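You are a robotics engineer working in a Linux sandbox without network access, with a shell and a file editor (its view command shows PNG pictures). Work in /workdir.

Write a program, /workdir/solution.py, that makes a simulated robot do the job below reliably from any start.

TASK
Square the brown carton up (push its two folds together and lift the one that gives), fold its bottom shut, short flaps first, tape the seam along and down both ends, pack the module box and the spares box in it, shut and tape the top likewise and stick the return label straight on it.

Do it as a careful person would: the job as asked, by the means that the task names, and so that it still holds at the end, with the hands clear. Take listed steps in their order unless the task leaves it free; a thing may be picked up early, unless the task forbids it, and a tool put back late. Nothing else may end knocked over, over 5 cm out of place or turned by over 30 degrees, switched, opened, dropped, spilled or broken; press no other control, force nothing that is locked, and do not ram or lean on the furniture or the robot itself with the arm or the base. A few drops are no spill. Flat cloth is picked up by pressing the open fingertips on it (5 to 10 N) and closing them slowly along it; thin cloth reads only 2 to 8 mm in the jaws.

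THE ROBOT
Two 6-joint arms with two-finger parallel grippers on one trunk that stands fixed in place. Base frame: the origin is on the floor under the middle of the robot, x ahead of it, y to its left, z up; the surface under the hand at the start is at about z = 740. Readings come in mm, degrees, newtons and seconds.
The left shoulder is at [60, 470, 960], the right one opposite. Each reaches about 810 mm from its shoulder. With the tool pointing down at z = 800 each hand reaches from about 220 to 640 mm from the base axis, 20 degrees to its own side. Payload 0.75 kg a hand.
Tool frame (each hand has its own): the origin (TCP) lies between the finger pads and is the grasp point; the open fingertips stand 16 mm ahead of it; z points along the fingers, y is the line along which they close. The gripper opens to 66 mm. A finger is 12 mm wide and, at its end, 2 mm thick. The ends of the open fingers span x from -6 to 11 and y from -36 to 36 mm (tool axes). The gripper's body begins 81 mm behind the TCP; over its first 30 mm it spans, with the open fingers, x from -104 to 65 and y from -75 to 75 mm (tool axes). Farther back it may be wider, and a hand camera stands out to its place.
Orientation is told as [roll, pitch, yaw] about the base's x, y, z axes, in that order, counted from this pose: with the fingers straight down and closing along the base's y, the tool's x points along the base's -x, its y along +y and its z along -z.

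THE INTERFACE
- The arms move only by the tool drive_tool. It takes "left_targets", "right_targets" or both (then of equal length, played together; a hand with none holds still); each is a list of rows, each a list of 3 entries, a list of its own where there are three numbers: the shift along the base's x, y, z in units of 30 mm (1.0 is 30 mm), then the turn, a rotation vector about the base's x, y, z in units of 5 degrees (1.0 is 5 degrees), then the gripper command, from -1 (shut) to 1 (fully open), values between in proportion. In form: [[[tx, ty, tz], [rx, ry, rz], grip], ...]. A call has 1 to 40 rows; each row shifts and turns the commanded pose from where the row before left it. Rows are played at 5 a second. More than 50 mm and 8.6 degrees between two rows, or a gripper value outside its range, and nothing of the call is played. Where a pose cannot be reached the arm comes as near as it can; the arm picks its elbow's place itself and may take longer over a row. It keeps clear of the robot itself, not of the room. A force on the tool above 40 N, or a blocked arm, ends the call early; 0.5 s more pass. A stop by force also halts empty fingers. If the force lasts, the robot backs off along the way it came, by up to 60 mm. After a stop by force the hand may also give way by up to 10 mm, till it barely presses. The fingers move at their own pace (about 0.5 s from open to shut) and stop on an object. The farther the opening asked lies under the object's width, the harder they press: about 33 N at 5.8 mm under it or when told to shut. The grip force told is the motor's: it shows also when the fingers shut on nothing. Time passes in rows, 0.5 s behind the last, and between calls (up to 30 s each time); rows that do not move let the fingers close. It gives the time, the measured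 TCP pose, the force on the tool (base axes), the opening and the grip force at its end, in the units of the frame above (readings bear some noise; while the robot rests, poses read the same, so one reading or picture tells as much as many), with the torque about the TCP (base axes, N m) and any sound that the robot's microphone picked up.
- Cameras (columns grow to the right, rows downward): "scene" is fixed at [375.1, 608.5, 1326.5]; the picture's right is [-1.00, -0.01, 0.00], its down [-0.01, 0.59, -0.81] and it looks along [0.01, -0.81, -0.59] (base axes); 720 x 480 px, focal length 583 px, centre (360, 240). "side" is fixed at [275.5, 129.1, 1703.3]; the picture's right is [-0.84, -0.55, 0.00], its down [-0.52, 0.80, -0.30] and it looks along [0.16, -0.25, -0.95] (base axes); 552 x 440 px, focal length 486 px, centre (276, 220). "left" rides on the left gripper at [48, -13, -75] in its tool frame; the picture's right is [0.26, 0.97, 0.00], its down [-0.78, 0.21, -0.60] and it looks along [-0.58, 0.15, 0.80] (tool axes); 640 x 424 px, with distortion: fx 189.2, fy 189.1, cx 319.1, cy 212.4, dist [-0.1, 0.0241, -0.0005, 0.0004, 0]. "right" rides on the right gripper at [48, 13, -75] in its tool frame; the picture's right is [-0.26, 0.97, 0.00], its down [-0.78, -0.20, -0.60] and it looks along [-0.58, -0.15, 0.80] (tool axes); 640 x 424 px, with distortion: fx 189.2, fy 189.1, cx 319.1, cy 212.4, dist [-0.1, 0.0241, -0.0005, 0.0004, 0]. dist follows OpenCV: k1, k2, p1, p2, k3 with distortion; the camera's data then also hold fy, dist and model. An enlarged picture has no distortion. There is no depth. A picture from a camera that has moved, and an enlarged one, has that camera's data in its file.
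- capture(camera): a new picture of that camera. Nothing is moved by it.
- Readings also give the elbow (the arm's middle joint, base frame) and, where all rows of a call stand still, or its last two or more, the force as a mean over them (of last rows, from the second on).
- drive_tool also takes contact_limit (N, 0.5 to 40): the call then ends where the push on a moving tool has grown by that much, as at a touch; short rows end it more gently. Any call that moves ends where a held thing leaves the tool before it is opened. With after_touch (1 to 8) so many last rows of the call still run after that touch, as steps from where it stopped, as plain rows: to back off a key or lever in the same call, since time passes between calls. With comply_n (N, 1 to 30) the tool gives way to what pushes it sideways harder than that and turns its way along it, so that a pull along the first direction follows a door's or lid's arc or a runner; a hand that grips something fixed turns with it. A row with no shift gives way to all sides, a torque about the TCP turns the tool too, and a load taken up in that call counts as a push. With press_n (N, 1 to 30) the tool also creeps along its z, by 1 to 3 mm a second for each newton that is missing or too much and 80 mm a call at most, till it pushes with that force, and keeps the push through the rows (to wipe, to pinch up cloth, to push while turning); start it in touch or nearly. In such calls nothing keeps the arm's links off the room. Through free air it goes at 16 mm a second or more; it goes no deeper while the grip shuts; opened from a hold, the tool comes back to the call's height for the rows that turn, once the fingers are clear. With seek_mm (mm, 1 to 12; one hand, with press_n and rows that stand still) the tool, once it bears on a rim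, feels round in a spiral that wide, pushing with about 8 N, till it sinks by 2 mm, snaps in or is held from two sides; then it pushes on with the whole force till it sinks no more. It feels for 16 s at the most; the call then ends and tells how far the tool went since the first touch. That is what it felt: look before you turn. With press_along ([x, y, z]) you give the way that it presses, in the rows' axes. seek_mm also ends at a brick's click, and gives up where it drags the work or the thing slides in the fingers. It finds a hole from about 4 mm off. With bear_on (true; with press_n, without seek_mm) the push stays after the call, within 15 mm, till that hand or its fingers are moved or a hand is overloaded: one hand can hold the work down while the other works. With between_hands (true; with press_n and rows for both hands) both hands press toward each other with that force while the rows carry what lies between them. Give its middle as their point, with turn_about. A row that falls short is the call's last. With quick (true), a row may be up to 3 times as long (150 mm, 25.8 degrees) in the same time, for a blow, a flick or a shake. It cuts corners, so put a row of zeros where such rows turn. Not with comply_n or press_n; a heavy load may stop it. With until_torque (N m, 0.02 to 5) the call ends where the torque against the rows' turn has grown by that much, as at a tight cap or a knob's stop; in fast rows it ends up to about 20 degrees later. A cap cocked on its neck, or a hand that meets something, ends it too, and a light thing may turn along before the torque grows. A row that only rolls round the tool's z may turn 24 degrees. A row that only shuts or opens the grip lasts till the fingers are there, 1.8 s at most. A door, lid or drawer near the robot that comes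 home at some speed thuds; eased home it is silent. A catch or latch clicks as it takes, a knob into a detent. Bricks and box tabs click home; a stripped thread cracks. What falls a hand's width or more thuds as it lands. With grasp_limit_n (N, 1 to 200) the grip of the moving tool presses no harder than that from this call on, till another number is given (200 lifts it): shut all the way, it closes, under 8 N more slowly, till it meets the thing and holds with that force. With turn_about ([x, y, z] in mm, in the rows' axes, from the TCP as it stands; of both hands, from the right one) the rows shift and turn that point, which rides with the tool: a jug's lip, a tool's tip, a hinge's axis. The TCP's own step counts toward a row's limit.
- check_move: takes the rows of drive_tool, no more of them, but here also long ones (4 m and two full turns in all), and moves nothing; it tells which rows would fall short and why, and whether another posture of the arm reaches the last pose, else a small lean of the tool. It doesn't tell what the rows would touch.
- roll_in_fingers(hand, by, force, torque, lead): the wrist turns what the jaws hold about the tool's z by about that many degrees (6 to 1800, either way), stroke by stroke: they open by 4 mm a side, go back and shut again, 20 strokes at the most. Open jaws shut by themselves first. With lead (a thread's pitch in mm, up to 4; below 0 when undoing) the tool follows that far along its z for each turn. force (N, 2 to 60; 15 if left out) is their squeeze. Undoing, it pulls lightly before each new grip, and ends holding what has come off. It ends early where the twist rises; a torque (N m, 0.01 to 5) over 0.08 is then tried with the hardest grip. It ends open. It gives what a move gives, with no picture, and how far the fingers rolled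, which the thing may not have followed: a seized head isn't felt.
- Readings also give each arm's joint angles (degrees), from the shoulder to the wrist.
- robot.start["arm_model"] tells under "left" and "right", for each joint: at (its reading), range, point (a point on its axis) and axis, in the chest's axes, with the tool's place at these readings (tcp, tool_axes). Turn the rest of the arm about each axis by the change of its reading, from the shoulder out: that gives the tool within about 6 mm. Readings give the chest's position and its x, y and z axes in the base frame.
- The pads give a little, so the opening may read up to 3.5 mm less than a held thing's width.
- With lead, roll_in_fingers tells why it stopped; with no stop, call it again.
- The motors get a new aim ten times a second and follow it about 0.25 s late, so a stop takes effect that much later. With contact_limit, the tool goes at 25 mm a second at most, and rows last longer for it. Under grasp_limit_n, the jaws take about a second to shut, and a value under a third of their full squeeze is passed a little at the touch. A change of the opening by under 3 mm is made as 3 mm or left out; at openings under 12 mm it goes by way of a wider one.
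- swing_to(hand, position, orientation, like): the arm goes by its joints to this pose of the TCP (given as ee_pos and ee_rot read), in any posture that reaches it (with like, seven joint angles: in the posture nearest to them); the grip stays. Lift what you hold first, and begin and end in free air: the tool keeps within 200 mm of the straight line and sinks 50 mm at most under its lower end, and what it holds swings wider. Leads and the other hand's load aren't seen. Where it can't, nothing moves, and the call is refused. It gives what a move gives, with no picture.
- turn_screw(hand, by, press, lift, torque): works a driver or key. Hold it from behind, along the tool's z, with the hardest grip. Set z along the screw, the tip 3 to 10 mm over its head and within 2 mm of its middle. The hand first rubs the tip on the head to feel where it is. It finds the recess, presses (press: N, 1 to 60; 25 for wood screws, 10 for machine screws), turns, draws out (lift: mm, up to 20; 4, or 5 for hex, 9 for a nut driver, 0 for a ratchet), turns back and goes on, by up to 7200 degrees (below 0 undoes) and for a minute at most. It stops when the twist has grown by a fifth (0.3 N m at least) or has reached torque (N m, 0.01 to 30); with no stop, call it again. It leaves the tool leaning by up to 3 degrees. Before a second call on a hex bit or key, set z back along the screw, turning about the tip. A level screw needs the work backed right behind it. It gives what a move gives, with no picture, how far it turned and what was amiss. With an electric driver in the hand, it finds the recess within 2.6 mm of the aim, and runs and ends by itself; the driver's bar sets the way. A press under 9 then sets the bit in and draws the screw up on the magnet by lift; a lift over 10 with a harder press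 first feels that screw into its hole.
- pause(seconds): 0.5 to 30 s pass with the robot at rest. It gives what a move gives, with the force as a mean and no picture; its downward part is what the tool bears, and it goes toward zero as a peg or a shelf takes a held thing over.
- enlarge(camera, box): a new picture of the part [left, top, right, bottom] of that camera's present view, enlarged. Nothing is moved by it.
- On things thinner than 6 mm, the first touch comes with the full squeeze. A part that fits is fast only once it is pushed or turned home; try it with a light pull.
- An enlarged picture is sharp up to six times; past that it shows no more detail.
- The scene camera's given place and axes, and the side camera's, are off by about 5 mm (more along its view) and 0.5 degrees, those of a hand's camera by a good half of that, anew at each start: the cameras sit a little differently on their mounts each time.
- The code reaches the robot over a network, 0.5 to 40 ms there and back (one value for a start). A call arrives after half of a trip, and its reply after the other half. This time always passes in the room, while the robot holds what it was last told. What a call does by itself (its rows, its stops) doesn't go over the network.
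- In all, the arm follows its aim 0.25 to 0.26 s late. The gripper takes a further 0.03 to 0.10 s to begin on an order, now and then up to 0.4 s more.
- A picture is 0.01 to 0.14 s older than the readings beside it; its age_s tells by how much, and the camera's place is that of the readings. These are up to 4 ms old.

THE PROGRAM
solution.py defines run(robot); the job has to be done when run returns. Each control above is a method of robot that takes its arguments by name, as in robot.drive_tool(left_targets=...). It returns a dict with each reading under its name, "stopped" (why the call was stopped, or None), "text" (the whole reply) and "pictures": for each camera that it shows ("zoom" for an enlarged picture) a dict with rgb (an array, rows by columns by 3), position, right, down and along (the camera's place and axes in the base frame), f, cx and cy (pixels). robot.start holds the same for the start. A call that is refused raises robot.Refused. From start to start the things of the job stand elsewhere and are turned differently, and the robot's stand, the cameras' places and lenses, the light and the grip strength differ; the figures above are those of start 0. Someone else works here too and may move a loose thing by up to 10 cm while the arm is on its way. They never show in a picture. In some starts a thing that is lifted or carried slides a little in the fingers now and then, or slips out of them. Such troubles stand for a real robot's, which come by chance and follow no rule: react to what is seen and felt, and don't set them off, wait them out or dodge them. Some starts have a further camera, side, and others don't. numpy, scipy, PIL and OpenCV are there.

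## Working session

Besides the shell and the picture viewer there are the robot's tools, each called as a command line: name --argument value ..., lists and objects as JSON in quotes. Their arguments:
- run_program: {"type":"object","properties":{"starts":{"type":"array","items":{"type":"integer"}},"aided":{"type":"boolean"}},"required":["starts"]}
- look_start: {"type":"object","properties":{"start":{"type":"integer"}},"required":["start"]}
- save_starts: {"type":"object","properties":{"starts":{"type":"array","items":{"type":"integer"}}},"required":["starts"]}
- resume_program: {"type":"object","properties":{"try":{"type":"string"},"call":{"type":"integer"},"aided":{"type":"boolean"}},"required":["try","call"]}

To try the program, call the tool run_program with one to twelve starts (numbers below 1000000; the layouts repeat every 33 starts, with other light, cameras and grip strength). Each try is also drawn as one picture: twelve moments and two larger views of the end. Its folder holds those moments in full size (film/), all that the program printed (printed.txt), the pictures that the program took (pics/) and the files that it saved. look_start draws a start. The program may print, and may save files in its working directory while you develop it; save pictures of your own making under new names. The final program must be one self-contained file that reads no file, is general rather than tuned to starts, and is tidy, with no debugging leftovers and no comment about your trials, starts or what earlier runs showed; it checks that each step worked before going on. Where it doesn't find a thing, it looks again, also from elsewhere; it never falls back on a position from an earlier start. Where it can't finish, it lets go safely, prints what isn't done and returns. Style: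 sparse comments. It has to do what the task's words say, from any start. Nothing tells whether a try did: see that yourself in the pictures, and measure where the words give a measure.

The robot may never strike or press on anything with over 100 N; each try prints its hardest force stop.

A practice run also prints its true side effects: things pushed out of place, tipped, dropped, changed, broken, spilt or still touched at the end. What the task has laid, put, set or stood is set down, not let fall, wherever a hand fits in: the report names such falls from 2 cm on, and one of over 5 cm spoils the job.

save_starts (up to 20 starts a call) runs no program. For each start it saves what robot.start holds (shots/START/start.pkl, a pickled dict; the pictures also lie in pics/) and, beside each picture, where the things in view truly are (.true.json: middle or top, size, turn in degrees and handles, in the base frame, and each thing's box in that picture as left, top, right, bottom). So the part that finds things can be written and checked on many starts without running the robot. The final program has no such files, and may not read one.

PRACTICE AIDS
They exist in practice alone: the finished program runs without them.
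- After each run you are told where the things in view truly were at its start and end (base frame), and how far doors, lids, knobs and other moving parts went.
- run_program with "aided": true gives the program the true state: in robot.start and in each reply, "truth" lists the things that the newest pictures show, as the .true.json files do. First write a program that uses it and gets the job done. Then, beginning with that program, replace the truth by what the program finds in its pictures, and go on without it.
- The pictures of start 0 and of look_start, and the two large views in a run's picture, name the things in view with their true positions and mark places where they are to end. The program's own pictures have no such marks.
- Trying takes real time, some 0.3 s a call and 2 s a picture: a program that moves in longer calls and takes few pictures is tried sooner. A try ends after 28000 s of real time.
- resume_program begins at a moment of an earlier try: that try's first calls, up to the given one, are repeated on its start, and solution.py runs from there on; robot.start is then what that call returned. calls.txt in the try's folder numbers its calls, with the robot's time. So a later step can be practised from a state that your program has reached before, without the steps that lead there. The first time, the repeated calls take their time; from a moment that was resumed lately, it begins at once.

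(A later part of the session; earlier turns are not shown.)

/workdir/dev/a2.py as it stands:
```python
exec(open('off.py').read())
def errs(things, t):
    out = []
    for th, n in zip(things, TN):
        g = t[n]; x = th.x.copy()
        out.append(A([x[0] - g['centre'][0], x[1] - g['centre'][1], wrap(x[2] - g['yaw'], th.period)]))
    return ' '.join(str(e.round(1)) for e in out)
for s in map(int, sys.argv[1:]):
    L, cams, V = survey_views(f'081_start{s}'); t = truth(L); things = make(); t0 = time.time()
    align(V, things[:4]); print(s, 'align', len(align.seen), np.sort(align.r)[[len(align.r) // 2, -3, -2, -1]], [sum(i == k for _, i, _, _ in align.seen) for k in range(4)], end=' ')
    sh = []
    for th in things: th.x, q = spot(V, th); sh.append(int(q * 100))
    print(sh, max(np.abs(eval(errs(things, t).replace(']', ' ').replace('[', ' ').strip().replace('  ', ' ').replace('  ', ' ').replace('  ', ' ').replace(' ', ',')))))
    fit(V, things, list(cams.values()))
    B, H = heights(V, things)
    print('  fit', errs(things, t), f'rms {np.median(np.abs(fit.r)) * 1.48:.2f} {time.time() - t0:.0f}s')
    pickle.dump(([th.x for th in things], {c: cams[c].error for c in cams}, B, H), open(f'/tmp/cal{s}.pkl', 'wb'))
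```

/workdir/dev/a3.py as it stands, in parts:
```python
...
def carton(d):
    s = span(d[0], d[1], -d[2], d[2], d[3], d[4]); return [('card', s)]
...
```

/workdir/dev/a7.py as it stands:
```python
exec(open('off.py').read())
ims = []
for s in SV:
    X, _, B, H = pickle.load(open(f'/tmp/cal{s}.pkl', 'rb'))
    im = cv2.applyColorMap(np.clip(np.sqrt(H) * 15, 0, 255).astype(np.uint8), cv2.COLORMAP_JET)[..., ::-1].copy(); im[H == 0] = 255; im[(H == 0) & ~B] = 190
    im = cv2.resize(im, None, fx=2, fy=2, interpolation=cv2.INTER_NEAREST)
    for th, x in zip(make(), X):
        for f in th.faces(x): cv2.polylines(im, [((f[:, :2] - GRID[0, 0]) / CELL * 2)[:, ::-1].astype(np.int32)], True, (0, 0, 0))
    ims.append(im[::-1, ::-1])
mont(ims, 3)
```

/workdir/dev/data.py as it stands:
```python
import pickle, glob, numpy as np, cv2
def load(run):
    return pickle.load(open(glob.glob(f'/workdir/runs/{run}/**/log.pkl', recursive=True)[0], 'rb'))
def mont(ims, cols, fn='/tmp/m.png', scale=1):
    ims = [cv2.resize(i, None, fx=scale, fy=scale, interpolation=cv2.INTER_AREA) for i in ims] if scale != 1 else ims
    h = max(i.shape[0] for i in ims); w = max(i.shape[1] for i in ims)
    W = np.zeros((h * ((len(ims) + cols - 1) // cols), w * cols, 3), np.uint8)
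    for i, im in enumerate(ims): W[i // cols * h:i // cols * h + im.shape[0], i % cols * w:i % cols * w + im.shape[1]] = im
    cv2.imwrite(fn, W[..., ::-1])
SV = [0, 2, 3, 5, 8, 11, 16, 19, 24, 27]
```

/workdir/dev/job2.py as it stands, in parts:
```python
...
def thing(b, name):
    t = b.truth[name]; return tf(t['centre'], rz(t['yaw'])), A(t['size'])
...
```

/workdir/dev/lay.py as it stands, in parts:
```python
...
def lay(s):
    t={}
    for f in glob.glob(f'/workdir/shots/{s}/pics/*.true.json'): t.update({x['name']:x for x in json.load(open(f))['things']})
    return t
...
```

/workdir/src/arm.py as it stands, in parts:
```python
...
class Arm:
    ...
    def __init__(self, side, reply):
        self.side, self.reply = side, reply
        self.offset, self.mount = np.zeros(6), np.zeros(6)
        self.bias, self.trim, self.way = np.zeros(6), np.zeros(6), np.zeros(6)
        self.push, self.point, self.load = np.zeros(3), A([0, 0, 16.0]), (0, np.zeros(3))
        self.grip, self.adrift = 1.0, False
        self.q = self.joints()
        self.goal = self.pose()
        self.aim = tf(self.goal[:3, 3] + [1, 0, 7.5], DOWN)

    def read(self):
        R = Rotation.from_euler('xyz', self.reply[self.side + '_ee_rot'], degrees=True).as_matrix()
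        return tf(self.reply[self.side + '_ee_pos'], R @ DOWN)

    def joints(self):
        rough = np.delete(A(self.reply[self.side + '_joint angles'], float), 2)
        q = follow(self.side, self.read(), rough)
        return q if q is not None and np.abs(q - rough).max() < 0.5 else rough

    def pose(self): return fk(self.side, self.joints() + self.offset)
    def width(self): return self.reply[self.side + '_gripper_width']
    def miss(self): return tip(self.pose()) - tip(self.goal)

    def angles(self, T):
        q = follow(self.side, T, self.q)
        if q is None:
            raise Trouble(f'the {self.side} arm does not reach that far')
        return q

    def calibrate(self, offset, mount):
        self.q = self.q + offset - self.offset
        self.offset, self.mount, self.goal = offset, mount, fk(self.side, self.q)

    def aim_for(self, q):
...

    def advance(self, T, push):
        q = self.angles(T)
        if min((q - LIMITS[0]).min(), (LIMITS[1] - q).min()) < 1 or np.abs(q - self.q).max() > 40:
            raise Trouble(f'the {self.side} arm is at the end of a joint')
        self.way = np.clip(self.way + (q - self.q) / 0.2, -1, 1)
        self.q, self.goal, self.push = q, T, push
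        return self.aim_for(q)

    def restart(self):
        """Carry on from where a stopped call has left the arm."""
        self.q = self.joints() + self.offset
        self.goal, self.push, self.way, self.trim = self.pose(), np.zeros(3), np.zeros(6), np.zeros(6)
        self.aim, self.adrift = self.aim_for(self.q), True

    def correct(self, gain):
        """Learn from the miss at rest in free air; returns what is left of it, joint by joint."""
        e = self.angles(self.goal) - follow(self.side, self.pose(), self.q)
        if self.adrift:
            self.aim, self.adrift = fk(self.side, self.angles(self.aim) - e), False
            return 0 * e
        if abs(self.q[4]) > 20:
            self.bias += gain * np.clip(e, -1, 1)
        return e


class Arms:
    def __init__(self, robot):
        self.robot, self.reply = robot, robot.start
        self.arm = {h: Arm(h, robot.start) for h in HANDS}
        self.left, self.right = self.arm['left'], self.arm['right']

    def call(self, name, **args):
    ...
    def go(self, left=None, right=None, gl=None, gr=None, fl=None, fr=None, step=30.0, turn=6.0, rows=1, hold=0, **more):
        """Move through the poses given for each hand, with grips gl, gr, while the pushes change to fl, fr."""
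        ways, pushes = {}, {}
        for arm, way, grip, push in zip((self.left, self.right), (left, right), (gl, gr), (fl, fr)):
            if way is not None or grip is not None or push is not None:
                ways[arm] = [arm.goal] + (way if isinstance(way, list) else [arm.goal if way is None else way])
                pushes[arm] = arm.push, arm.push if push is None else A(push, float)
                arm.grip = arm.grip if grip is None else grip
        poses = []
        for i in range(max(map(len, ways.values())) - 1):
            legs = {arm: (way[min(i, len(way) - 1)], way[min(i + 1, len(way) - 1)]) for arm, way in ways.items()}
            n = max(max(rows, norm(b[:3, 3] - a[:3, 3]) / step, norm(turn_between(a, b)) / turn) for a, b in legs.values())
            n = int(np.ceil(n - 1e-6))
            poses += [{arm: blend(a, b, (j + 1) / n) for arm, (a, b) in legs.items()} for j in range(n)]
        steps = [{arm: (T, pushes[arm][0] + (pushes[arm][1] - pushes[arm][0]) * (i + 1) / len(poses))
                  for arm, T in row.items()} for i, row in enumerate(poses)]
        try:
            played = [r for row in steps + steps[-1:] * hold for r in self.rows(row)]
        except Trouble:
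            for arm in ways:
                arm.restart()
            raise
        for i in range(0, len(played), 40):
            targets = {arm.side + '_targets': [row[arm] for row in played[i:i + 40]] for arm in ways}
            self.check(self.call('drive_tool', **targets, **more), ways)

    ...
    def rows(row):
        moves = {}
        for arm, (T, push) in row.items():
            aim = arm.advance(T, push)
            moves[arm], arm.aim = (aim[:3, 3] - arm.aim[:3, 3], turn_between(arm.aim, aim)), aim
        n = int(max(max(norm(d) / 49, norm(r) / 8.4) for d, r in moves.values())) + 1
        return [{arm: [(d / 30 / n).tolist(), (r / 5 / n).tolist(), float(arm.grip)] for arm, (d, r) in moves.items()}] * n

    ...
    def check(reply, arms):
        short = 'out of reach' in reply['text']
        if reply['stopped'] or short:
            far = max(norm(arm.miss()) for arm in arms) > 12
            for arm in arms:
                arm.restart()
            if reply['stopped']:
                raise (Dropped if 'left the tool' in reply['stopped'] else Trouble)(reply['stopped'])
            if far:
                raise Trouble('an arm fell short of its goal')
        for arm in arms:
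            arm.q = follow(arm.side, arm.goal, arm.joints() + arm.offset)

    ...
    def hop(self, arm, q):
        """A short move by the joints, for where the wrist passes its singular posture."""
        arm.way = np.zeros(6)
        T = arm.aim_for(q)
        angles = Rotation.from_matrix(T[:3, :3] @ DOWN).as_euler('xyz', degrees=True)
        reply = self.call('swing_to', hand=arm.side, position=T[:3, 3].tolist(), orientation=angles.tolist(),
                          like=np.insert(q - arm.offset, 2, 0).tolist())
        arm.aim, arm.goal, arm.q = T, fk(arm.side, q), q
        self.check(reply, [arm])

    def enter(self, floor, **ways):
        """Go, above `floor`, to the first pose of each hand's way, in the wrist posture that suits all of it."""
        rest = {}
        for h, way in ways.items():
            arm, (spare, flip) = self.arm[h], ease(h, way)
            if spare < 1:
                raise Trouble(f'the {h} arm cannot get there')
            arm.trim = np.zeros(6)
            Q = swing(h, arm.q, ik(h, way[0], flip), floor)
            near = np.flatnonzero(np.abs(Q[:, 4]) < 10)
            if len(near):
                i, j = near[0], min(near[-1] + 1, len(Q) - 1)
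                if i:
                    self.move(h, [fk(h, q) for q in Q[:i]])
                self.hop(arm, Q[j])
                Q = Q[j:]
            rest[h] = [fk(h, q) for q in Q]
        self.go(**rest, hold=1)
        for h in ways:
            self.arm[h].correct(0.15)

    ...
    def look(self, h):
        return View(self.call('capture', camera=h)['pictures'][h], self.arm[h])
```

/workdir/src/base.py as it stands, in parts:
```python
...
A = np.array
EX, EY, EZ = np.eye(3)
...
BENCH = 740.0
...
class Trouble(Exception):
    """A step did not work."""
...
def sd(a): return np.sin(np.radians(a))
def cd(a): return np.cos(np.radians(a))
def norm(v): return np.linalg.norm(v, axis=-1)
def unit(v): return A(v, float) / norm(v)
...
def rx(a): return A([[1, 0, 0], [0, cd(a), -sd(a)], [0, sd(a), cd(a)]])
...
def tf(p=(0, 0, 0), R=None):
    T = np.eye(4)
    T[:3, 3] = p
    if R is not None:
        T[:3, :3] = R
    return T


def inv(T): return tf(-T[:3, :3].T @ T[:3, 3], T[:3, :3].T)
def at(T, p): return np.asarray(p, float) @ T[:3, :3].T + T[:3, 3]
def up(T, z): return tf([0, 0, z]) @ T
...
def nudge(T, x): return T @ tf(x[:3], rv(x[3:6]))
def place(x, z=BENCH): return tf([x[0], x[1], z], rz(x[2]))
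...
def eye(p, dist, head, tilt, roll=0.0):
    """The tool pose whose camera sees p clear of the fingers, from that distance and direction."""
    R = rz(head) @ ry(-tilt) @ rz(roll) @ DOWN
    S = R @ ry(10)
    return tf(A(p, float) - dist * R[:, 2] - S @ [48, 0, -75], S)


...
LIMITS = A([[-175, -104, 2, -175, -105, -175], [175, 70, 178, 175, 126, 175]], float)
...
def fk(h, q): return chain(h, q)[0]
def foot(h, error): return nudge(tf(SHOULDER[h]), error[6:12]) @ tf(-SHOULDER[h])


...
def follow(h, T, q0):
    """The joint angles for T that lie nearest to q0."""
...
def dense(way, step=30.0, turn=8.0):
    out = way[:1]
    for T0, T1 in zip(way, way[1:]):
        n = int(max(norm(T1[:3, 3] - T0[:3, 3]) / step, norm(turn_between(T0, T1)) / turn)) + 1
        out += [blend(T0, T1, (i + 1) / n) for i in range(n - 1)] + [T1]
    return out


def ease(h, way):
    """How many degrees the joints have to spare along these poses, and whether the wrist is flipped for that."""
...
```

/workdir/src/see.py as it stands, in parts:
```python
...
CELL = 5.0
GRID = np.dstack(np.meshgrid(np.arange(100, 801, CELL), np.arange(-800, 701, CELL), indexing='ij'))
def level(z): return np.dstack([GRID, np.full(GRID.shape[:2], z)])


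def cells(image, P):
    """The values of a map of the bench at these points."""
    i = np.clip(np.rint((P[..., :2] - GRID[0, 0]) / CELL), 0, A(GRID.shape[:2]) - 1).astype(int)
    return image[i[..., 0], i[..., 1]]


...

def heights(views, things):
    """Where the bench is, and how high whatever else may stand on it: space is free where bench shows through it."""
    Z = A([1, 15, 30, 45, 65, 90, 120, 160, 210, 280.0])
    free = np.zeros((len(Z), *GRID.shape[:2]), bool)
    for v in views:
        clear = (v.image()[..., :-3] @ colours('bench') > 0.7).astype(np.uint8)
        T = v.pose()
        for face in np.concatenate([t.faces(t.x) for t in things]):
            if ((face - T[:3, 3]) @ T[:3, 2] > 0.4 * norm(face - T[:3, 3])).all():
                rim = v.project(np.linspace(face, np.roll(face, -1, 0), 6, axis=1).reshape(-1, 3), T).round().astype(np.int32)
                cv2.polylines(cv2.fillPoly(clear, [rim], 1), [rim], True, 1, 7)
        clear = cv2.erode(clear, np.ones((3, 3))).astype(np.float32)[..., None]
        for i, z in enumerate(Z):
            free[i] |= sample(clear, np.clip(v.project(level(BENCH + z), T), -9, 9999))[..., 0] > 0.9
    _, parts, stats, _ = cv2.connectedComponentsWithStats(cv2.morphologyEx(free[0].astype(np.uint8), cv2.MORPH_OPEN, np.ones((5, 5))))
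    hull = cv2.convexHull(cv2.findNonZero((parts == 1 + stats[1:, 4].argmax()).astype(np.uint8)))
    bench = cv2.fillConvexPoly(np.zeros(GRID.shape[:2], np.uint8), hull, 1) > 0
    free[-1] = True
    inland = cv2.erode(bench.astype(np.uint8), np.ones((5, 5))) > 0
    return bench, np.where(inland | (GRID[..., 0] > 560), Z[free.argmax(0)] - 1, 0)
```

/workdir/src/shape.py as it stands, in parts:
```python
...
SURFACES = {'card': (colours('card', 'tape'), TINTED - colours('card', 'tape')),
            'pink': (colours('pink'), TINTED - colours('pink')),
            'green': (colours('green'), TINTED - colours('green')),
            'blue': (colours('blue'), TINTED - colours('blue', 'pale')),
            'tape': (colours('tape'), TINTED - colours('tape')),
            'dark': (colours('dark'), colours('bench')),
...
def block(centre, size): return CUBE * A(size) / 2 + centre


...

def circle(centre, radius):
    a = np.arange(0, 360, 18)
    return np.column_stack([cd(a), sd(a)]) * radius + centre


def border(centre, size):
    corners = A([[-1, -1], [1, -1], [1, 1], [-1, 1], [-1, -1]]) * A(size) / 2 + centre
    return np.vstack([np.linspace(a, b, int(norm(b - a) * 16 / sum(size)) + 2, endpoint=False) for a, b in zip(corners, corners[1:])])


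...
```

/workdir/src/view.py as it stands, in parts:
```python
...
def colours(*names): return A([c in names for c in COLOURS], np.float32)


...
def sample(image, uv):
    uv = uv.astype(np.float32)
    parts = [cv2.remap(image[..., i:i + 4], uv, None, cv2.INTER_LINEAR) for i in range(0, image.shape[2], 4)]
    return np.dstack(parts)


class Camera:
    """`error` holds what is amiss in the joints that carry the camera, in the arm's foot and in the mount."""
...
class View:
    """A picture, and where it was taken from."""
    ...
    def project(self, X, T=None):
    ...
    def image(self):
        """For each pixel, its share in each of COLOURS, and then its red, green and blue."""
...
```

View /tmp/m.png

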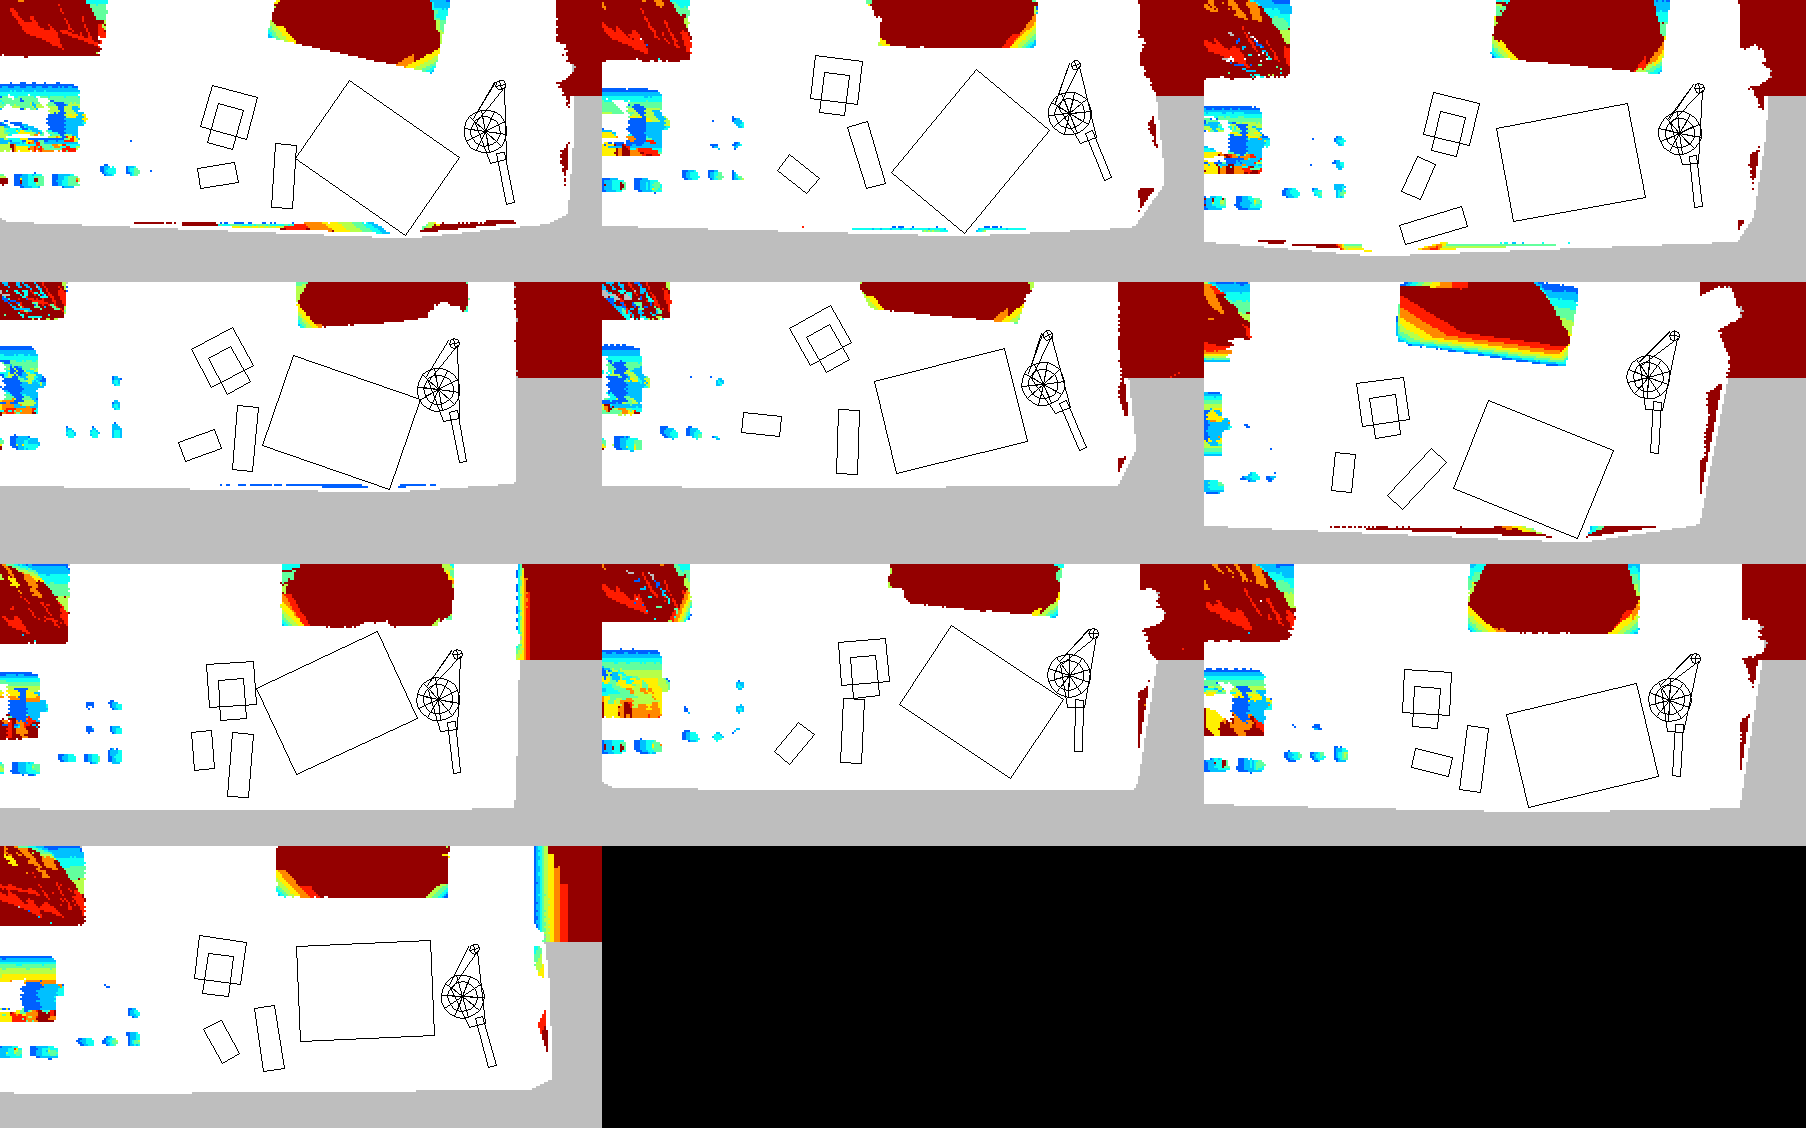

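```bash
cd /workdir/src; python3 - <<'EOF'
s=open('see.py').read()
i=s.index('def heights')
s=s[:i]+'''def heights(views, things):
    """The bench's front edge, and how high whatever else may stand: space is free where bench shows through it."""
    Z = A([1, 15, 30, 45, 65, 90, 120, 160, 210, 280.0])
    free = np.zeros((len(Z), *GRID.shape[:2]), bool)
    for v in views:
        clear, T = (v.image()[..., :-3] @ colours('bench') > 0.7).astype(np.uint8), v.pose()
        for face in np.concatenate([t.faces(t.x) for t in things]):
            if ((face - T[:3, 3]) @ T[:3, 2] > 0.4 * norm(face - T[:3, 3])).all():
                rim = v.project(rims(face[None], 20), T).round().astype(np.int32)
                cv2.polylines(cv2.fillPoly(clear, [rim], 1), [rim], True, 1, 9)
        clear = cv2.erode(clear, np.ones((5, 5))).astype(np.float32)[..., None]
        for i, z in enumerate(Z):
            free[i] |= sample(clear, np.clip(v.project(level(BENCH + z), T), -9, 9999))[..., 0] > 0.9
    free[-1] = True
    x, y = GRID[:, 0, 0], GRID[0, :, 1]
    bench = cv2.morphologyEx(free[0].astype(np.uint8), cv2.MORPH_OPEN, np.ones((7, 7)))
    front = np.median(x[bench[:, np.abs(y + 100) < 300].argmax(0)])
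    right = np.median(y[bench[np.abs(x - front - 150) < 100].argmax(1)])
    return front, (Z[free.argmax(0)] - 1) * (GRID > [front + 20, right + 30]).all(-1)


class Room:
    """How far points keep from what stands on the bench, up to 30 mm."""

    def __init__(self, unknown, things):
        relief = np.where(unknown > 0, unknown + BENCH, 0).astype(np.float32)
        for face in (face for t in things for face in t.faces(t.x)):
            cover = np.zeros_like(relief)
            cv2.fillConvexPoly(cover, ((face[:, :2] - GRID[0, 0]) / CELL * 16).astype(np.int32)[:, ::-1].copy(), face[:, 2].max(), shift=4)
            relief = np.maximum(relief, cover)
        self.reliefs = np.dstack([cv2.dilate(relief, cv2.getStructuringElement(cv2.MORPH_ELLIPSE, (n, n))) for n in range(1, 13, 2)])

    def __call__(self, P):
        return np.maximum(P[..., 2:] - cells(self.reliefs, P), CELL * np.arange(6)).min(-1).clip(0, 30)
'''
open('see.py','w').write(s)

s=open('shape.py').read()
s=s.replace('''def circle(''','''def rims(faces, gap):
    """Points along the edges of these faces."""
    ends = zip(faces.reshape(-1, 3), np.roll(faces, -1, 1).reshape(-1, 3))
    return np.vstack([np.linspace(a, b, int(norm(b - a) / gap) + 1, endpoint=False) for a, b in ends])


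def cloud(faces, gap): return np.unique(rims(faces, gap).round(), axis=0)


def circle(''')
s+='''

class Tube(Thing):
    """The opened carton. Behind its place, `x` has the angle of its walls, then how far the flaps at its
    free end are folded in: those at -y, +x, +y and -x."""

    def __init__(self, state, x, square=90.0, flaps=(0, 0, 0, 0), taped=False):
        self.name, self.state, self.period = 'carton', state, 180
        self.x = A([*x[:3], square, *flaps], float)
        self.sigma = A([15, 15, 8, 0 if state == 'upright' or taped else 6] + [0 if state == 'lying' or taped else 10] * 4, float)
        self.kinds = np.zeros(72, int)
        size = A([207, 240 if state == 'lying' else 147])
        self.stencil, self.level = [(SURFACES['card'][0], border(0, size - 20)), (SURFACES['card'][1], border(0, size + 50))], 10.0

    def middle(self, x=None):
        x = self.x if x is None else x
        if self.state == 'lying':
            return place(x) @ tf([70 * cd(x[3]), 0, 3.5 + 70 * sd(x[3])], rx(90))
        return up(place(x), 120 if self.state == 'inverted' else 51.5)

    def rim(self): return up(self.middle(), 48)

    def faces(self, x):
        corners = A([[u * 100 + v * 70 * cd(x[3]), v * 70 * sd(x[3]), 0] for u, v in ((-1, -1), (1, -1), (1, 1), (-1, 1))])
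        out, M = [], self.middle(x)
        for i, (p, q) in enumerate(zip(corners, np.roll(corners, -1, 0))):
            u, length, high = unit(q - p), norm(q - p), 44.5 if i % 2 else 48
            wall = M @ tf((p + q) / 2 + 1.75 * np.cross(u, EZ), np.column_stack([u, np.cross(EZ, u), EZ]))
            out.append(at(wall, block(0, [length + 2, 3.5, 2 * high])))
            for s, a in ((1, x[4 + i]), (-1, 90 if self.state == 'upright' else 0)):
                out.append(at(wall @ tf([0, 0, s * high], rx(-s * a)), block([0, 0, s * (119 - high) / 2], [length - 4, 3.5, 119 - high])))
        return np.concatenate(out)


class Held(Thing):
    """A thing that rides with the tool; `x` is how it has slid in the fingers."""

    def __init__(self, thing, hand, in_hand):
        super().__init__(thing.name, thing.period, thing.parts)
        self.hand, self.in_hand, self.x, self.sigma = hand, in_hand, np.zeros(6), A([5, 1, 5, 1, 6, 1.0])

    def pose(self, x=None): return nudge(self.hand, self.x if x is None else x) @ self.in_hand


BODY = cloud(np.vstack([block([0, 0, -94], [36, 146, 32]), block([47.5, 0, -87.5], [35, 60, 45]),
                        block([-61, 0, -117.5], [86, 48, 45]), block([0, 0, -170], [60, 60, 120])]), 20)


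def hand_cloud(way, opening=0.0):
    fingers = [[x, s * (opening / 2 + 2 + 0.445 * min(d, 70)), 16 - d] for d in range(0, 90, 14) for s in (-1, 1) for x in (-4 - d / 7, 9 + d / 10)]
    return np.vstack([at(T, np.vstack([BODY, fingers])) for T in dense(way, 25, 12)])
'''
open('shape.py','w').write(s)

s=open('arm.py').read()
s=s.replace("self.offset, self.mount = np.zeros(6), np.zeros(6)","self.camera, self.offset, self.foot = Camera(side), np.zeros(6), np.eye(4)")
s=s.replace("    def pose(self): return fk(self.side, self.joints() + self.offset)\n","    def reach(self, q): return self.foot @ fk(self.side, q)\n    def pose(self): return self.reach(self.joints() + self.offset)\n")
s=s.replace("q = follow(self.side, T, self.q)\n        if q is None:","q = follow(self.side, inv(self.foot) @ T, self.q)\n        if q is None:")
s=s.replace('''    def calibrate(self, offset, mount):
        self.q = self.q + offset - self.offset
        self.offset, self.mount, self.goal = offset, mount, fk(self.side, self.q)
''','''    def calibrate(self):
        self.q = self.q + self.camera.error[:6] - self.offset
        self.offset, self.foot = self.camera.error[:6].copy(), foot(self.side, self.camera.error)
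        self.goal = self.reach(self.q)
''')
s=s.replace("e = self.angles(self.goal) - follow(self.side, self.pose(), self.q)","e = self.angles(self.goal) - self.angles(self.pose())")
s=s.replace("fk(self.side, self.angles(self.aim) - e), False","fk(self.side, self.angles(self.foot @ self.aim) - e), False")
s=s.replace("arm.q = follow(arm.side, arm.goal, arm.joints() + arm.offset)","arm.q = follow(arm.side, inv(arm.foot) @ arm.goal, arm.joints() + arm.offset)")
s=s.replace("arm.aim, arm.goal, arm.q = T, fk(arm.side, q), q","arm.aim, arm.goal, arm.q = T, arm.reach(q), q")
s=s.replace("""            arm, (spare, flip) = self.arm[h], ease(h, way)
""","""            arm = self.arm[h]
            way = [inv(arm.foot) @ T for T in way]
            spare, flip = ease(h, way)
""")
s=s.replace("[fk(h, q) for q in Q[:i]]","[arm.reach(q) for q in Q[:i]]").replace("rest[h] = [fk(h, q) for q in Q]","rest[h] = [arm.reach(q) for q in Q]")
s=s.replace("""        try:
            played = [r for row in steps + steps[-1:] * hold for r in self.rows(row)]
        except Trouble:
            for arm in ways:
                arm.restart()
            raise
""","""        for arm in ways:
            arm.vet([row[arm] for row in poses])
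        played = [r for row in steps + steps[-1:] * hold for r in self.rows(row)]
""")
s=s.replace("""    def advance(self, T, push):
        q = self.angles(T)
        if min((q - LIMITS[0]).min(), (LIMITS[1] - q).min()) < 1 or np.abs(q - self.q).max() > 40:
            raise Trouble(f'the {self.side} arm is at the end of a joint')
""","""    def vet(self, way):
        q = self.q
        for T in way:
            q, last = self.angles(T, q), q
            if min((q - LIMITS[0]).min(), (LIMITS[1] - q).min()) < 0 or np.abs(q - last).max() > 45:
                raise Trouble(f'the {self.side} arm is at the end of a joint')

    def advance(self, T, push):
        q = self.angles(T)
""")
s=s.replace("""    def angles(self, T):
        q = follow(self.side, inv(self.foot) @ T, self.q)""","""    def angles(self, T, near=None):
        q = follow(self.side, inv(self.foot) @ T, self.q if near is None else near)""")
s=s.replace("""        return View(self.call('capture', camera=h)['pictures'][h], self.arm[h])""","""        picture, arm = self.call('capture', camera=h)['pictures'][h], self.arm.get(h)
        return View(picture, arm.camera, arm.joints(), arm.read()) if arm else View(picture, self.scene)""")
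s=s.replace("self.robot, self.reply = robot, robot.start\n","self.robot, self.reply, self.scene = robot, robot.start, Camera('scene')\n")
open('arm.py','w').write(s)
EOF
cd ../dev; export OMP_NUM_THREADS=1; sed -i 's/im\[(H == 0) & ~B\] = 190/im[GRID[..., 0] < B] = 190/' a7.py;  (python3 a2.py 0 2 3 5 8 > /tmp/o1 &  python3 a2.py 11 16 19 24 27 > /tmp/o2; wait); tail -n 1 /tmp/o1; python3 a7.py; python3 - <<'EOF'
import pickle
from lay import lay
for s in [0, 2, 3, 5, 8, 11, 16, 19, 24, 27]:
    t=lay(s); print(s, pickle.load(open(f'/tmp/cal{s}.pkl','rb'))[2], t.get('power socket',{}).get('centre'), [(n,x['centre'],x['size'],x['yaw']) for n,x in t.items() if 'leaf' in n])
print([ (s,[n for n in ('brown carton','module box','spares box','blue tape gun','return label','power socket') if n not in lay(s)]) for s in range(33)])
EOF
```

```text
  fit [ 2.3 -3.1 -0.2] [ 1.7 -1.5  0.3] [ 2.  -1.6  0.2] [ 1.5 -0.5 -0.3] [ 1.9 -1.7  0.4] rms 0.45 10s
0 250.0 [375.0, 310.0, 749.0] []
2 240.0 [375.0, 360.0, 749.0] []
3 200.0 [325.0, 360.0, 749.0] []
5 300.0 [425.0, 410.0, 749.0] []
8 295.0 None []
11 195.0 [325.0, 460.0, 749.0] []
16 195.0 None []
19 245.0 [375.0, 360.0, 749.0] []
24 195.0 None []
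27 195.0 [325.0, 360.0, 749.0] []
[(0, ['blue tape gun']), (1, ['blue tape gun']), (2, ['blue tape gun']), (3, ['blue tape gun']), (4, []), (5, ['brown carton', 'blue tape gun']), (6, ['blue tape gun', 'power socket']), (7, ['brown carton', 'blue tape gun']), (8, ['blue tape gun', 'power socket']), (9, ['brown carton', 'blue tape gun']), (10, ['brown carton', 'blue tape gun']), (11, ['blue tape gun']), (12, ['blue tape gun', 'power socket']), (13, ['blue tape gun']), (14, ['blue tape gun', 'power socket']), (15, ['blue tape gun']), (16, ['power socket']), (17, ['blue tape gun']), (18, ['blue tape gun', 'power socket']), (19, ['brown carton', 'blue tape gun']), (20, ['blue tape gun']), (21, ['blue tape gun']), (22, ['blue tape gun']), (23, ['blue tape gun', 'power socket']), (24, ['power socket']), (25, ['blue tape gun']), (26, ['blue tape gun']), (27, ['blue tape gun']), (28, ['blue tape gun']), (29, ['blue tape gun', 'power socket']), (30, ['blue tape gun']), (31, ['blue tape gun', 'power socket']), (32, ['power socket'])]
```

View /tmp/m.png

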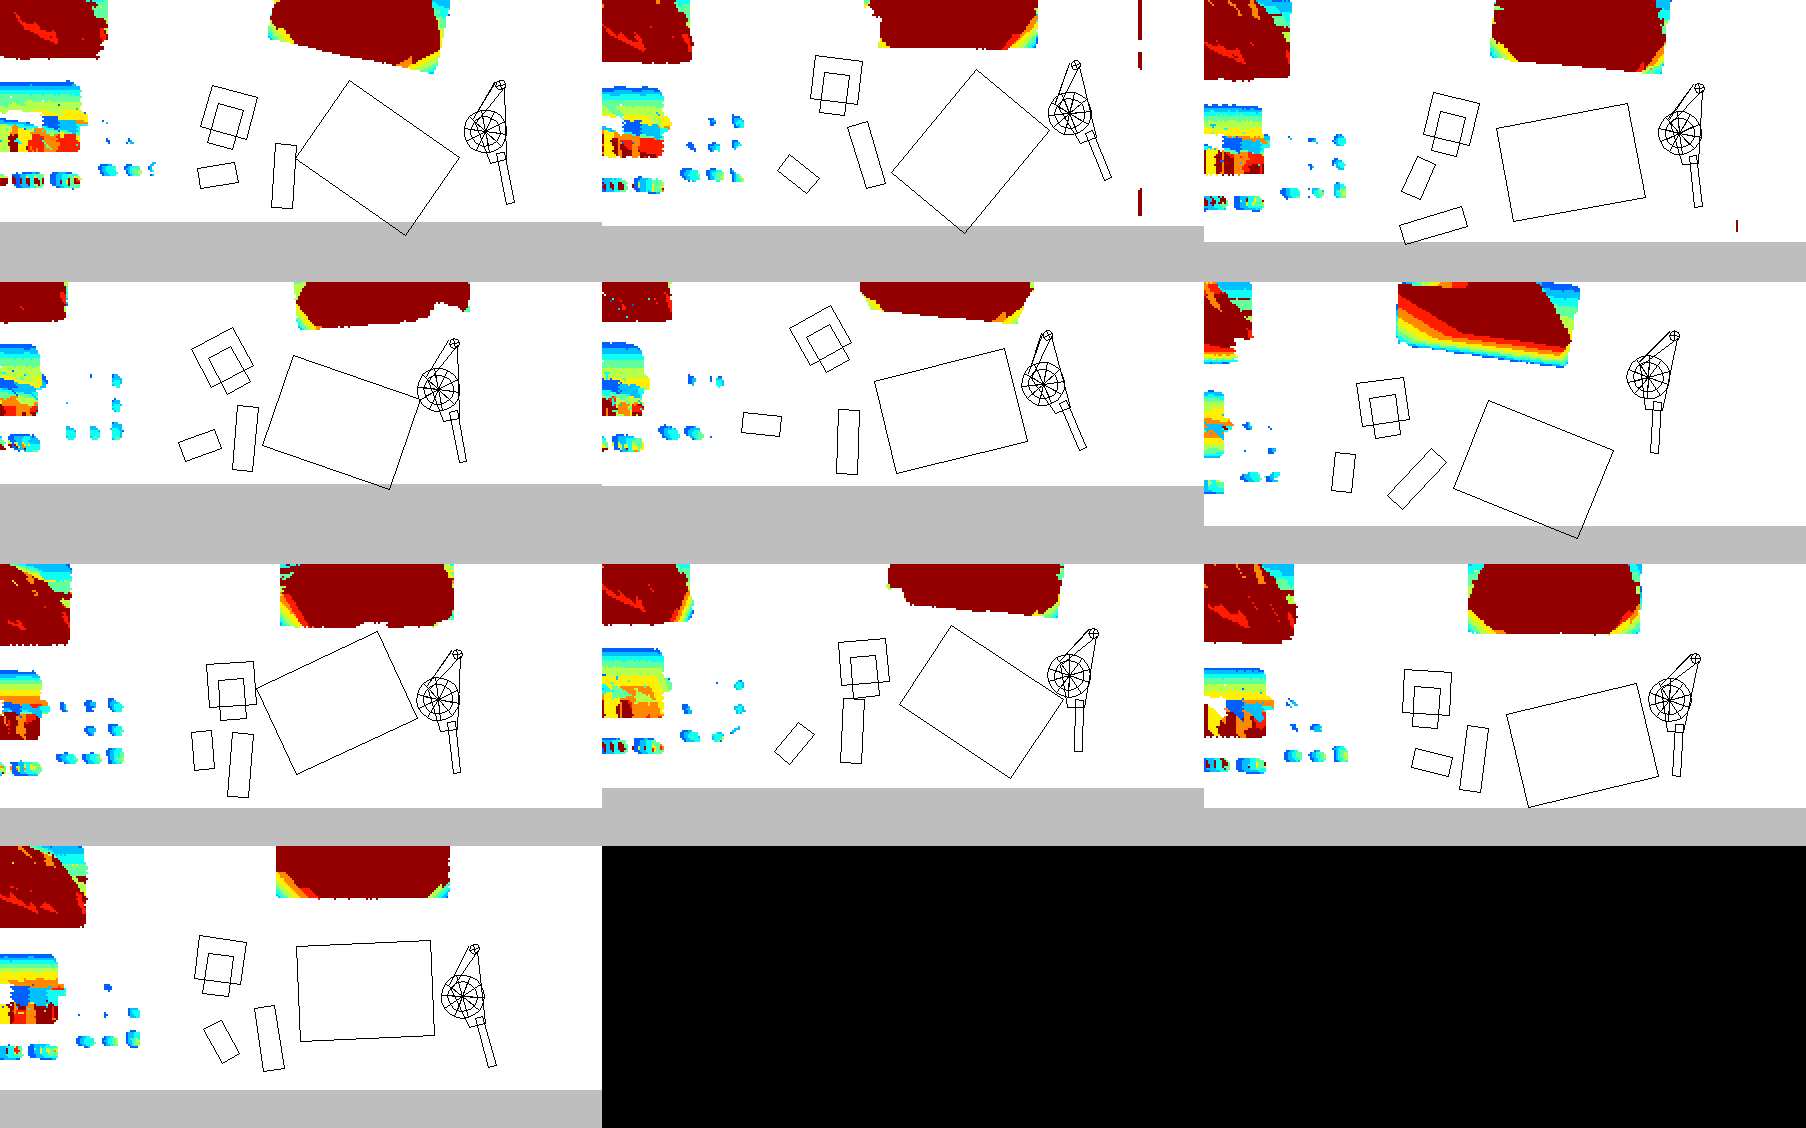

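```bash
cd /workdir; f=$(find runs/079_start28 -name 'solution.py' | head -1); echo $f; tail -32 $f; for r in $(grep -l "R(233, 26)" runs/*/solution.py | tail -60); do d=$(dirname $r); l=$(find $d -name log.txt | head -1); [ -n "$l" ] && grep -q " 2.0 res" $l && echo $l; done | tail -3
```

```text
runs/079_start28/solution.py
    def pinch(P, y, z=0, tilt=68, roll=90): return P @ tool([0, y, z], 90, tilt, roll)
    Q = U @ tf([0, -33, 3.5], rz(-90))
    way = best('left', [[pinch(P, -100, 60, roll=r), pinch(P, -70, 8, roll=r), pinch(P, -35, roll=r), pinch(P, -45, 50, roll=r), pinch(P, -100, 100, roll=r), pinch(Q, -35, 70, roll=r), pinch(Q, -35, 3, roll=r)] for r in (90, -90)])
    b.go(gl=-0.2); b.enter(floor=800, left=way); b.go(left=way[1]); b.settle('left'); b.look('left', 's')
    b.go(left=way[2], step=8, hold=1); b.go(gl=-1, rows=4); b.look('left', 's'); tell(b)
    b.go(left=pinch(P, -36, 12), step=4, hold=1); b.snap('s', 'side', centre=P[:3, 3], size=110); tell(b)
    b.go(left=way[3], step=6, hold=1); b.snap('s', 'side', centre=P[:3, 3], size=110); tell(b)
    b.go(left=way[4], step=15, hold=1); b.look('left', 's'); tell(b)
    b.go(left=way[5], hold=2); b.settle('left'); b.look('left', 's'); tell(b)
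    b.enter(floor=900, right=[eye(at(U, [0, -33, 40]), 200, 90, 60)]); zoom(b, 'right', at(U, [0, -33, 40]), 110, 's'); tell(b)
def tell(b): b.say([(t['centre'], t['yaw'], t['tilt'], t['size'], t['foot_top_z']) for n, t in b.now.items() if n == 'return label'])
def main(b):
    B, _, _ = true_pose(b); U = opening(B)
    Q = U @ tf([0, -33, 1.75], rz(-90))
    roll = min((90, -90), key=lambda r: np.linalg.norm(vr((Q @ tool([0, 0, 0], 90, 68, r))[:3, :3] @ b.cmd['left'][:3, :3].T)))
    L = lambda y, z, t=68: Q @ tool([0, y, z], 90, t, roll)
    arc = lambda a: L(50 - 85 * cd(a), 85 * sd(a) + 1, 62 + a / 5)
    def see():
        b.snap('s', 'scene', centre=Q[:3, 3], size=110); tell(b)
    b.go(left=up(arc(32), 12)); b.settle('left'); b.go(left=arc(30), step=4, hold=1); see()
    b.go(left=[arc(a) for a in (25, 20, 15, 10, 6)], step=4, hold=1); see()
    R = lambda y, z: Q @ tool([0, y, z], -90, 25, 0)
    b.go(gr=0.1); b.enter(floor=900, right=[R(40, 50), R(-40, 0)])
    def pat(y, stay=False):
        b.go(right=R(y, 15), step=15); b.go(right=R(y, 3), step=6); b.go(fr=-6 * EZ, rows=2, hold=1)
        if not stay: b.go(right=R(y, 15), fr=0 * EZ)
    pat(40); pat(15, True); see()
    b.go(left=L(-35, 14, 62), gl=-0.6, rows=4); see()
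    b.go(left=L(-70, 14, 62), step=5, hold=1); see()
    b.go(left=L(-120, 80, 62)); b.go(right=R(15, 15), fr=0 * EZ); see()
    pat(-10); pat(-30); pat(-44); b.go(right=R(20, 90)); see()
    b.enter(floor=900, right=[eye(at(U, [0, -33, 0]), 170, 90, 70)]); zoom(b, 'right', at(U, [0, -33, 0]), 130, 's'); tell(b)
runs/039_start28/log.txt
runs/040_start28/log.txt
```

```bash
cd /workdir; head -34 runs/040_start28/log.txt | cut -c1-230; grep -h -i -E "rip|snap|sound" runs/077_start28/log.txt | cut -c1-250 | head; python3 - <<'EOF'
import sys; sys.path.insert(0,'/workdir/dev')
from data import *
L=load('081_start0'); print([k for k in L[3]['r'] if k not in ('truth','pictures')])
EOF
```

```text
[1] TRUE C[ 359 -160  742] y-90 t0 bb=0 bt=0 fb=0 ft=0 lb=0 lw=2 rw=2
[1] B [ 358. -230.  746.] X [-0.01 -1.    0.  ] Y [ 1.   -0.01  0.  ] 2.0 res 0.8
[1] swing right 41 [ 38.  17. 113.   0.  50. -52.]
[2] r [ 359 -241 819] e[ 0 -0 -1] 0d F[1 1 3] w66.0
[3] r [ 358 -242 768] e[-0 -2 -2] 0d F[1 1 4] w0.0
[4] r [ 359 -242 754] e[ 0 -2 4] 0d F[-4 -3 24] w0.0
[5] r [ 359 -242 754] e[-0 0 0] 0d F[6 6 5] w0.0
[5] tilt 0 0
[6] r [ 356 -267 754] e[-3 5 -0] 1d F[5 8 4] w0.0
[7] TRUE C[ 356 -184  742] y-90 t0 bb=0 bt=0 fb=0 ft=0 lb=0 lt=0 lw=2 rb=-0 rt=-0 rw=2
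[7] B [ 356. -254.  746.] X [-0. -1. -0.] Y [ 1. -0.  0.] 2.0 res 0.8
[8] r [ 359 -273 821] e[ 0 -1 -3] 0d F[ 1 2 -6] w0.0
[8] swing right 39 [  10.   17.  132. -110.  -48.   43.]
[9] r [ 356 -265 818] e[ 0 -1 -2] 0d F[2 1 2] w0.0
[10] r [ 355 -264 768] e[-1 0 -2] 0d F[-5 -1 6] w0.0
[11] r [ 366 -261 761] e[10 3 11] 2d F[-5 -1 23] w0.0
[12] r [ 366 -261 761] e[ 1 -0 0] 0d F[-3 -1 7] w0.0
[12] tilt 45 0
[13] r [ 373 -239 760] e[ 7 -8 0] 1d F[-6 -8 16] w0.0
[14] TRUE C[ 364 -162  742] y-90 t0 bb=0 bt=0 fb=0 ft=0 lb=0 lt=0 lw=2 rb=-0 rt=-0 rw=2
[14] B [ 364. -232.  746.] X [-0. -1. -0.] Y [ 1. -0. -0.] 2.0 res 0.7
[15] r [ 362 -232 823] e[-4 -1 -7] 1d F[ 0 1 -6] w0.0
[15] swing right 38 [ 14.  18. 129.  71.  47.  46.]
[16] r [ 386 -335 765] e[-2 -0 -3] 0d F[0 1 1] w0.0
[17] r [ 362 -243 817] e[-2 -1 -3] 1d F[1 1 3] w0.0
[18] r [ 362 -243 767] e[-2 -1 -3] 0d F[-5 -2 4] w0.0
[19] r [ 368 -240 755] e[4 1 5] 1d F[-4 -1 14] w0.0
[20] r [ 368 -241 755] e[ 0 -0 0] 0d F[-2 -1 6] w0.0
[20] tilt 45 180
[21] r [ 366 -265 755] e[-2 5 0] 1d F[6 6 3] w0.0
[22] TRUE C[ 363 -183  742] y-91 t0 bb=0 bt=0 fb=0 ft=0 lb=0 lt=0 lw=2 rb=-0 rt=-0 rw=2
[22] B [ 362. -253.  746.] X [-0.01 -1.   -0.  ] Y [ 1.   -0.01  0.  ] 2.0 res 0.6
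[23] r [ 366 -272 820] e[-1 -1 -5] 1d F[ 6 1 -6] w0.0
[23] swing right 39 [  15.   14.  129. -124.  -42.  -29.]
[300] l [ 365 -138 844] e[9 6 1] 1d F[-6 14 24] w65.5 | r [ 575 -341 906] e[-3 2 -8] 2d F[ 9 -5 -8] w22.0 heard: rip
[302] r [ 576 -338 948] e[ -2  5 -10] 2d F[ 6 -4 -12] w22.0 heard: snap, rip, rip
[304] r [ 538 -304 998] e[ 6 -6 -2] 1d F[17 -3 -2] w22.0 heard: rip
[305] r [ 518 -280 999] e[ 1 2 -5] 2d F[13 -0 2] w22.0 heard: rip
[306] r [ 466 -230 1012] e[-2 5 -6] 2d F[10 2 4] w22.0 heard: rip, rip
[313] r [277 -46 999] e[-3 4 -3] 1d F[ 0 -10  1] w22.0 heard: rip, rip, rip, rip, rip
[318] r [232 -4 935] e[ 2 -1 -3] 1d F[-6 17 -7] w22.0 heard: rip
[319] r [233 -5 902] e[ 2 -2 4] 1d F[-5 6 2] w22.0 heard: rip, snap, rip
[324] r [ 433 -199 1078] e[ 3 -2 -3] 1d F[-9 -5 -8] w22.2 heard: snap
['stopped', 'text', 'clock', 'left_ee_pos', 'left_ee_rot', 'left_contact_force', 'left_mean force', 'left_moment', 'left_gripper_width', 'left_grip_force', 'left_joint angles', 'left_elbow', 'right_ee_pos', 'right_ee_rot', 'right_contact_force', 'right_mean force', 'right_moment', 'right_gripper_width', 'right_grip_force', 'right_joint angles', 'right_elbow', "left joints allow a turn about the tool's z of", "right joints allow a turn about the tool's z of", 'chest position', 'chest axes', 'taken']
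```

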